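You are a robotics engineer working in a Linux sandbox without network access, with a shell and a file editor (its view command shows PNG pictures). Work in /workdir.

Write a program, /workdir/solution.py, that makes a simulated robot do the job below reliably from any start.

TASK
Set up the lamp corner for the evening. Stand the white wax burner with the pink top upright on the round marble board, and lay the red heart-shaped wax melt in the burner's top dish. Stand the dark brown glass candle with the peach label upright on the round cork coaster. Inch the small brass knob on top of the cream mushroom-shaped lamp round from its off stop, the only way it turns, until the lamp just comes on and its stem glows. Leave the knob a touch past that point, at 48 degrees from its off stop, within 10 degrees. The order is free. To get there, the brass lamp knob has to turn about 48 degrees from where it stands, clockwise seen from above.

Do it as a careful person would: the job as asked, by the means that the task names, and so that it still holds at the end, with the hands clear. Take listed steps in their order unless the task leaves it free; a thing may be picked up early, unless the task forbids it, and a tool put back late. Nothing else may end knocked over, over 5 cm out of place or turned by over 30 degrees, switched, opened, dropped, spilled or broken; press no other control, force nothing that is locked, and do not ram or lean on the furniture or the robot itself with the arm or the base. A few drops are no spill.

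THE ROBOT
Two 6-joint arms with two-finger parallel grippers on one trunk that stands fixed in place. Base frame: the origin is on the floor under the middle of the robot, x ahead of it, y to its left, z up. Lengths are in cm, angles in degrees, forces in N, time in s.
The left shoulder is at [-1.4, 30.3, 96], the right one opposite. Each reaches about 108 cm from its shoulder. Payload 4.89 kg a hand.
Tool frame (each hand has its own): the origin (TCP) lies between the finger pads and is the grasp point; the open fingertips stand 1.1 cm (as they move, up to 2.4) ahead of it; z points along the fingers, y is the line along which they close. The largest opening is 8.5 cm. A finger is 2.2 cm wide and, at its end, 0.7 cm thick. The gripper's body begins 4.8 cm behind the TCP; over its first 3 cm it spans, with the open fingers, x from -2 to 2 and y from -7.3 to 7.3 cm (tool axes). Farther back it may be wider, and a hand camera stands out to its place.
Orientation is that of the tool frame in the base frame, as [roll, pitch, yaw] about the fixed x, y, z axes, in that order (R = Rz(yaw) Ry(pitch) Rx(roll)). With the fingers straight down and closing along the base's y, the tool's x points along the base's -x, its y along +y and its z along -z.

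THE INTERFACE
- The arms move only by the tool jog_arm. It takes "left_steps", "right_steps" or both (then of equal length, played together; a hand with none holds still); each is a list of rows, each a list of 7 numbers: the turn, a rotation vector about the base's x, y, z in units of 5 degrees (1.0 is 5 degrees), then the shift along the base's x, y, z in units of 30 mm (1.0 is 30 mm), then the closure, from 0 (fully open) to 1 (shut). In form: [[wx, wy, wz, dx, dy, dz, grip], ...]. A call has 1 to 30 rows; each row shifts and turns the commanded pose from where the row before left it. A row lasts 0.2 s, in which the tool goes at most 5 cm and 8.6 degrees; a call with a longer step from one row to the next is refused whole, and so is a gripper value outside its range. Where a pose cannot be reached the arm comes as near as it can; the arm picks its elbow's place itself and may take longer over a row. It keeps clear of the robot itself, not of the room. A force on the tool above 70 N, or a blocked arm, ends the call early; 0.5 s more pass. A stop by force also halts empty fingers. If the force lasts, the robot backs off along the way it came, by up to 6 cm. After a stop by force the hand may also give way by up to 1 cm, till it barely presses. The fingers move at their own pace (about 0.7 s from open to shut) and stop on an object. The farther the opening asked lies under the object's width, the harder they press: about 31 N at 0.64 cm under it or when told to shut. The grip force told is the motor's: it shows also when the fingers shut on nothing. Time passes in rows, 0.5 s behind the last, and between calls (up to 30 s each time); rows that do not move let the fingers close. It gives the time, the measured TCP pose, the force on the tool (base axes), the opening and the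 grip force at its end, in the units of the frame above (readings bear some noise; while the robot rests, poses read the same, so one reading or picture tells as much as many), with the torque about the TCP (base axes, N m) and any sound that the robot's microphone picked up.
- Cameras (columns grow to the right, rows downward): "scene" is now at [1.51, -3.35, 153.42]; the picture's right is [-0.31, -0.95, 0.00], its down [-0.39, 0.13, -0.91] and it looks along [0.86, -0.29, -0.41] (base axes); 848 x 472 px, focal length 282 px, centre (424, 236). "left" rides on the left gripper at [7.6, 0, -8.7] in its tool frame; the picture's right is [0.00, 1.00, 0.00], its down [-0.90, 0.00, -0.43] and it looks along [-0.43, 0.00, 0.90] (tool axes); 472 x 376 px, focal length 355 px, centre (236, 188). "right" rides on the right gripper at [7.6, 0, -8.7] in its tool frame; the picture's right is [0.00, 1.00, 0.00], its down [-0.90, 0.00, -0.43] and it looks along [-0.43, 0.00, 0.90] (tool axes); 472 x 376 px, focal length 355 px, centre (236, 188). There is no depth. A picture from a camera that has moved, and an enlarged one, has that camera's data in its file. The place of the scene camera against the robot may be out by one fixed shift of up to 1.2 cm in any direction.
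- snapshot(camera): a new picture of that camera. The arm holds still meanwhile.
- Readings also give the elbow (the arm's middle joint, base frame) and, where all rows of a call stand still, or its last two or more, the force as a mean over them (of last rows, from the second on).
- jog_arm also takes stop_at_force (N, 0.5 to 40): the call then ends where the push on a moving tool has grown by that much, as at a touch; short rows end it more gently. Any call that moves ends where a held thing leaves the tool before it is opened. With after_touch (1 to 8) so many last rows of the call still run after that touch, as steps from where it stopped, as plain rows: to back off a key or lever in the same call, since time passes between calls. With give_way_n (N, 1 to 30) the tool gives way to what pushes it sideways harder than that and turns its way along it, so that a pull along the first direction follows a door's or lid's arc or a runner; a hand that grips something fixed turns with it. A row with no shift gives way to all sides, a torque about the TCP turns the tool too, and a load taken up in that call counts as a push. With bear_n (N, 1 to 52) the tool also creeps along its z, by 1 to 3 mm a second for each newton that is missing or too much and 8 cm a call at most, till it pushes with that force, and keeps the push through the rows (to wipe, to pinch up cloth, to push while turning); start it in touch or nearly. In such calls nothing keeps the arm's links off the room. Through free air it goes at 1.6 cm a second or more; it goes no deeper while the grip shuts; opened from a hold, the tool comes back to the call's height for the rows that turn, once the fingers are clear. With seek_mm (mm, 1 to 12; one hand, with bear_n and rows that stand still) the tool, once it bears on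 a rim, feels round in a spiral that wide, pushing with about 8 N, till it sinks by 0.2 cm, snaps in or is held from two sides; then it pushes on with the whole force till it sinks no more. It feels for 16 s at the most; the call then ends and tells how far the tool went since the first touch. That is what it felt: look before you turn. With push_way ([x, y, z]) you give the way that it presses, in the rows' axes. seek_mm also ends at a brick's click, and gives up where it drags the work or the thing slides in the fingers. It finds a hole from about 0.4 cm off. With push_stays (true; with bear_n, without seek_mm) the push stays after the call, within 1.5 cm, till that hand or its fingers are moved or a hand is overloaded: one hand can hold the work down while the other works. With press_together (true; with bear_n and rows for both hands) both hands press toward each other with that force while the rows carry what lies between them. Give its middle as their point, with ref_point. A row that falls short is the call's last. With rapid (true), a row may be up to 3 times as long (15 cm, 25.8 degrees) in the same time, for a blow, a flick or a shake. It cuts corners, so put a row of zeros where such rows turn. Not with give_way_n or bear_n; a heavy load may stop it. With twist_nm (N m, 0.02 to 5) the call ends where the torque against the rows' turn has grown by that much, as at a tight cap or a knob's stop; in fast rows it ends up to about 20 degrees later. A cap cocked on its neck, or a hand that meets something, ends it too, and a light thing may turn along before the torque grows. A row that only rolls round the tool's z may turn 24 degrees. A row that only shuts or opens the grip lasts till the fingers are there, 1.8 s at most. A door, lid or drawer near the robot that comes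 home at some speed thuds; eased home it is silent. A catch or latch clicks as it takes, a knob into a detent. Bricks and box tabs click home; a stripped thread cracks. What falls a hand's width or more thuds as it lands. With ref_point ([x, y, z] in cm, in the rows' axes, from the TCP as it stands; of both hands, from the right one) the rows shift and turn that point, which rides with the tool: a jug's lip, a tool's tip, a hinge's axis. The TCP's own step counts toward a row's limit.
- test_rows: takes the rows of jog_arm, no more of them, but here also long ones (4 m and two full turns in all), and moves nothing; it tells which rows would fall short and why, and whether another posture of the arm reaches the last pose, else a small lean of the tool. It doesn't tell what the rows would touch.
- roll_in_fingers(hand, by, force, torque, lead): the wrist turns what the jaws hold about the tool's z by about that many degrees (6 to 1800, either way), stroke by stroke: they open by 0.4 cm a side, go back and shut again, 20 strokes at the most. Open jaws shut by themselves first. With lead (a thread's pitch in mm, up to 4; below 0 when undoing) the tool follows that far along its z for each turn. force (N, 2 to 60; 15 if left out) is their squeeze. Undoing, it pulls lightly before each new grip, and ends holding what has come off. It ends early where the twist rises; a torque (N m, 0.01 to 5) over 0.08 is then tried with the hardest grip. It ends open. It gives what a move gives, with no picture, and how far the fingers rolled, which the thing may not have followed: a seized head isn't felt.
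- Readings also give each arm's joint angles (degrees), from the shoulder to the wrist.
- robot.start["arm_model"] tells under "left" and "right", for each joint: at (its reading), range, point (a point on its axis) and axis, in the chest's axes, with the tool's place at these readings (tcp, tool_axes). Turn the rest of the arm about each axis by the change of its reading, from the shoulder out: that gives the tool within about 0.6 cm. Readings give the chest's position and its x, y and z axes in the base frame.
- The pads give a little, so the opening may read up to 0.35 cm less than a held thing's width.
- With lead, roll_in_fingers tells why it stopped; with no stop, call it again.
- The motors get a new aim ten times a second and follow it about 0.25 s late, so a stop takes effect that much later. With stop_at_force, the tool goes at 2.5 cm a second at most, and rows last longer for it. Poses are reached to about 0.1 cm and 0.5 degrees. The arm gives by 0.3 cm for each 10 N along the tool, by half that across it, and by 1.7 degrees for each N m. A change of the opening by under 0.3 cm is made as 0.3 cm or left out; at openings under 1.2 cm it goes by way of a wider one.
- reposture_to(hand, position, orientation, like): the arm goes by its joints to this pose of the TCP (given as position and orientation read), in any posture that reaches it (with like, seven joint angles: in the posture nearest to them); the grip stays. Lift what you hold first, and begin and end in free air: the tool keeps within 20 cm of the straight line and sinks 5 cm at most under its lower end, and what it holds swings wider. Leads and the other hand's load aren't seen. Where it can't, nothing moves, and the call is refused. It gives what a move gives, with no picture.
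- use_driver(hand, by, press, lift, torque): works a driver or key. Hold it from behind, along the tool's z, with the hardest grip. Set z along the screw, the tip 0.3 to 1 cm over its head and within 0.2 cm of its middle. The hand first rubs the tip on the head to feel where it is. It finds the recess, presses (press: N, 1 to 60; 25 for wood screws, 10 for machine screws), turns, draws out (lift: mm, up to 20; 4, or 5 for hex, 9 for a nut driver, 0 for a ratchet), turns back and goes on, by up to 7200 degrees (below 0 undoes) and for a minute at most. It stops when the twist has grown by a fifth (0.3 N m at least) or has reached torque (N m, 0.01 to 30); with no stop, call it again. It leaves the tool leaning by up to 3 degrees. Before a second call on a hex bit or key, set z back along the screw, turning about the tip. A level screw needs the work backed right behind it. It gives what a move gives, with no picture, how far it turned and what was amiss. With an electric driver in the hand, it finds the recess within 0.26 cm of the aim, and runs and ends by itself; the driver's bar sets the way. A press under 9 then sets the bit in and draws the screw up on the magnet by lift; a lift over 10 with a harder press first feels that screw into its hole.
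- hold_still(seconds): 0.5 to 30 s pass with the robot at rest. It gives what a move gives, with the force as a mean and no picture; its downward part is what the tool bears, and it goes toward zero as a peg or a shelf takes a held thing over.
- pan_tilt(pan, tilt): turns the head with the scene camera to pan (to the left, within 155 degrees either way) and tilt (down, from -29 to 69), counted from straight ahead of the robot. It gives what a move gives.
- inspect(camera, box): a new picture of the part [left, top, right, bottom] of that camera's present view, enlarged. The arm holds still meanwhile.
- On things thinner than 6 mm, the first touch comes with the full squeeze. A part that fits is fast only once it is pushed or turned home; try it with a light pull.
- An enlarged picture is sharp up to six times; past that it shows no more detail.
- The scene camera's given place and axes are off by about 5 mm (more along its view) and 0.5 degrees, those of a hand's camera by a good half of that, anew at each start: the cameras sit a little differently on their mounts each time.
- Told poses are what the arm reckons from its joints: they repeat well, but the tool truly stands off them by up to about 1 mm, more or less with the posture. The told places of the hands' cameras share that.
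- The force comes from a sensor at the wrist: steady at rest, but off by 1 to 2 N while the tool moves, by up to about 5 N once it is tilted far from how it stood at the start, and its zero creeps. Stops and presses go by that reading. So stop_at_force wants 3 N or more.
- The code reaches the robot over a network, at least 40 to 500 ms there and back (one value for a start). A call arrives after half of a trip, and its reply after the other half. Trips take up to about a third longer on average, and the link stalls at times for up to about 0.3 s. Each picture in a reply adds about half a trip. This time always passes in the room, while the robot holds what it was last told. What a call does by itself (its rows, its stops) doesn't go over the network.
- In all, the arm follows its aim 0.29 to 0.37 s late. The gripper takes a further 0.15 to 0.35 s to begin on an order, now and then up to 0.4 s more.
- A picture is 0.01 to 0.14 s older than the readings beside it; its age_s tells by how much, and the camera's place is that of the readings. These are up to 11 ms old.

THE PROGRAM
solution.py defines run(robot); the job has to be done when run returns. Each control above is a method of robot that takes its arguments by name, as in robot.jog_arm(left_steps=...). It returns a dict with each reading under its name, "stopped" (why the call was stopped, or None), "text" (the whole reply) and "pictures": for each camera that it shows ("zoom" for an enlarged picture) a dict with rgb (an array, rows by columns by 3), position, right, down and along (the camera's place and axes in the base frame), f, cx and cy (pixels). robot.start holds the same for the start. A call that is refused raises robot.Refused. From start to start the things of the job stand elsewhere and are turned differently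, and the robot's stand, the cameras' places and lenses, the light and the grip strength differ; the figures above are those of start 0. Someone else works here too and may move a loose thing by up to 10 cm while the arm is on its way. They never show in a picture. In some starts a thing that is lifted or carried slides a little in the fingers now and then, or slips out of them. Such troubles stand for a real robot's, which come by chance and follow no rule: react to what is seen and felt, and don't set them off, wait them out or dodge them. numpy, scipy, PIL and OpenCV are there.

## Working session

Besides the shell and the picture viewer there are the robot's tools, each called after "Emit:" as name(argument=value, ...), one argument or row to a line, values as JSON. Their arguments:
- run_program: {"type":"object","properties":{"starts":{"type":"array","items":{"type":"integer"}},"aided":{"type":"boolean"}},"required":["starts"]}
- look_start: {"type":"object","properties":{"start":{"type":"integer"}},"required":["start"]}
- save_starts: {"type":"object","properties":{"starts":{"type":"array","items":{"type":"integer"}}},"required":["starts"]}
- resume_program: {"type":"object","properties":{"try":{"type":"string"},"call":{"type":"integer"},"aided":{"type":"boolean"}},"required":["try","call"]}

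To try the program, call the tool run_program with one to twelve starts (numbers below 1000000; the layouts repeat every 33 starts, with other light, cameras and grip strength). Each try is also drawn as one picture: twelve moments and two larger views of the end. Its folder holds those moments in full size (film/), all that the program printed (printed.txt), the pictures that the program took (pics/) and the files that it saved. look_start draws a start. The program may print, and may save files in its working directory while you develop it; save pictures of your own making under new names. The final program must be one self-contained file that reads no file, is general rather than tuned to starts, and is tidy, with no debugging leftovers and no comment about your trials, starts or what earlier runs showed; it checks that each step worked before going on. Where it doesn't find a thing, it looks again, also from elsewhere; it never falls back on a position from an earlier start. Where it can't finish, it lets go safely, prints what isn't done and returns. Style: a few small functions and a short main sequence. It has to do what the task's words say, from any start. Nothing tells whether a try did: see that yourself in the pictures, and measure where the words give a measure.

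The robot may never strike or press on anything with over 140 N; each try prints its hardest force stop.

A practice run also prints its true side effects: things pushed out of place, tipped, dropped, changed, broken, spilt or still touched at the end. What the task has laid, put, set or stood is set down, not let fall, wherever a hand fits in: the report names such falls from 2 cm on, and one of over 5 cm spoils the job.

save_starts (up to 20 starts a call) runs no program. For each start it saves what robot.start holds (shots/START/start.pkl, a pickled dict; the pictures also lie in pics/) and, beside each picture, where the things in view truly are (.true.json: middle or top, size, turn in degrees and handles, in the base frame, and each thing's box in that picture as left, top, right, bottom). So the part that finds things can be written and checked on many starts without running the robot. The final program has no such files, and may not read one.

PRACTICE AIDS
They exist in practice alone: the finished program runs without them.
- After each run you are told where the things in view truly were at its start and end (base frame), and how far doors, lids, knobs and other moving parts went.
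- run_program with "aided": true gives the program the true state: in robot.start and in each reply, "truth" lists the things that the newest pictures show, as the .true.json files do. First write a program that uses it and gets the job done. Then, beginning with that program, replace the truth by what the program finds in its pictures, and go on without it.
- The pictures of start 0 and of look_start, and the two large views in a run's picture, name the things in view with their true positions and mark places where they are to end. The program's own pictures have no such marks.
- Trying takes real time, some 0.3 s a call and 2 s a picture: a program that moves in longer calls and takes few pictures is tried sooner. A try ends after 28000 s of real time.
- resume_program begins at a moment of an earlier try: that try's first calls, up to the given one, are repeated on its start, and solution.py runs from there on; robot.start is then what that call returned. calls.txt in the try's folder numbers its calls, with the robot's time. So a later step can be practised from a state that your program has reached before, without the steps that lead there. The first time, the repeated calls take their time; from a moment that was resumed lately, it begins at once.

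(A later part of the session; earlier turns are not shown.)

View /workdir/my/last4.png

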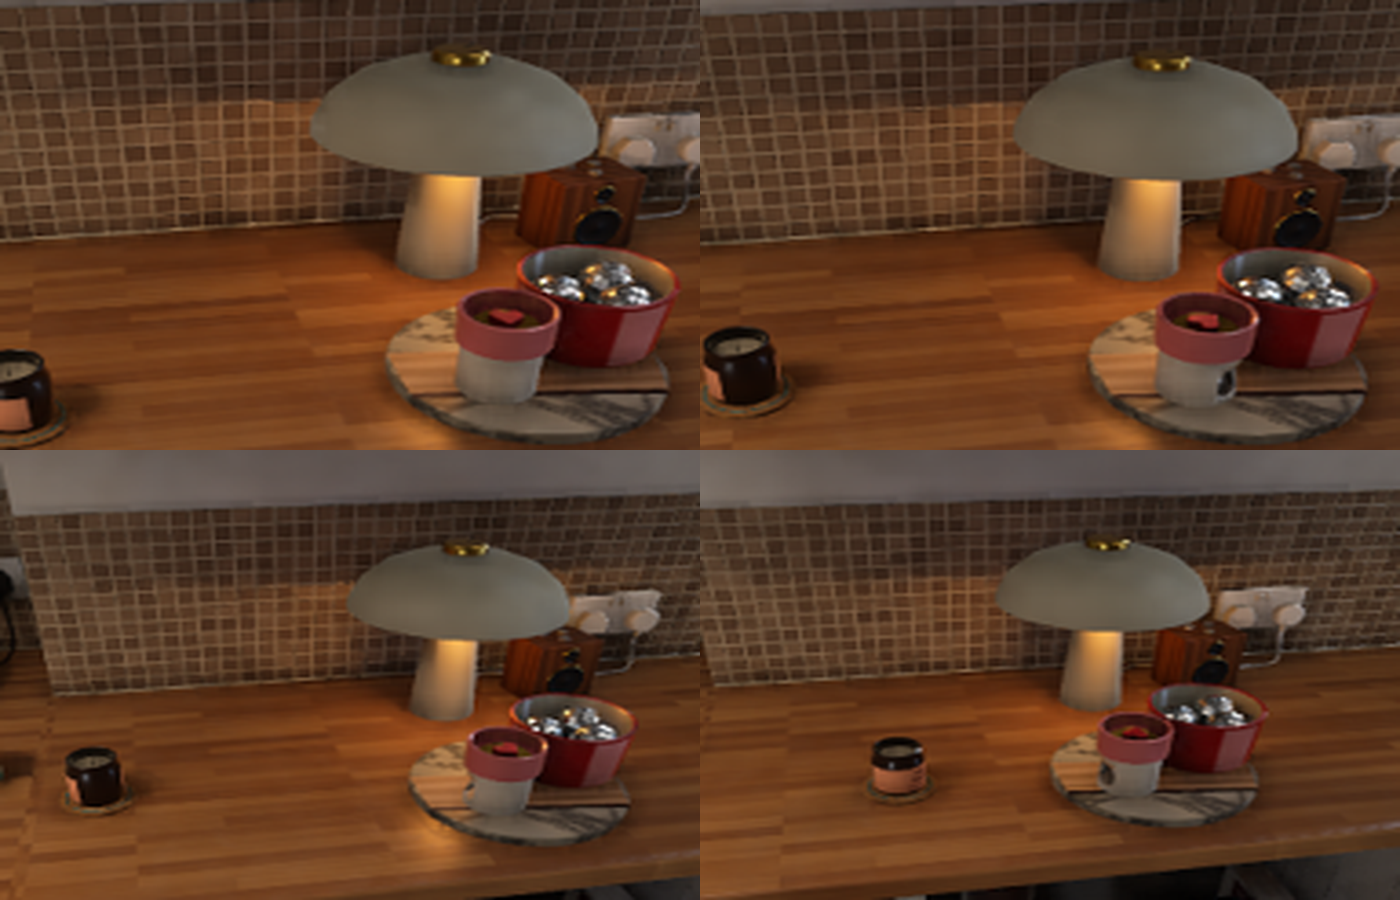

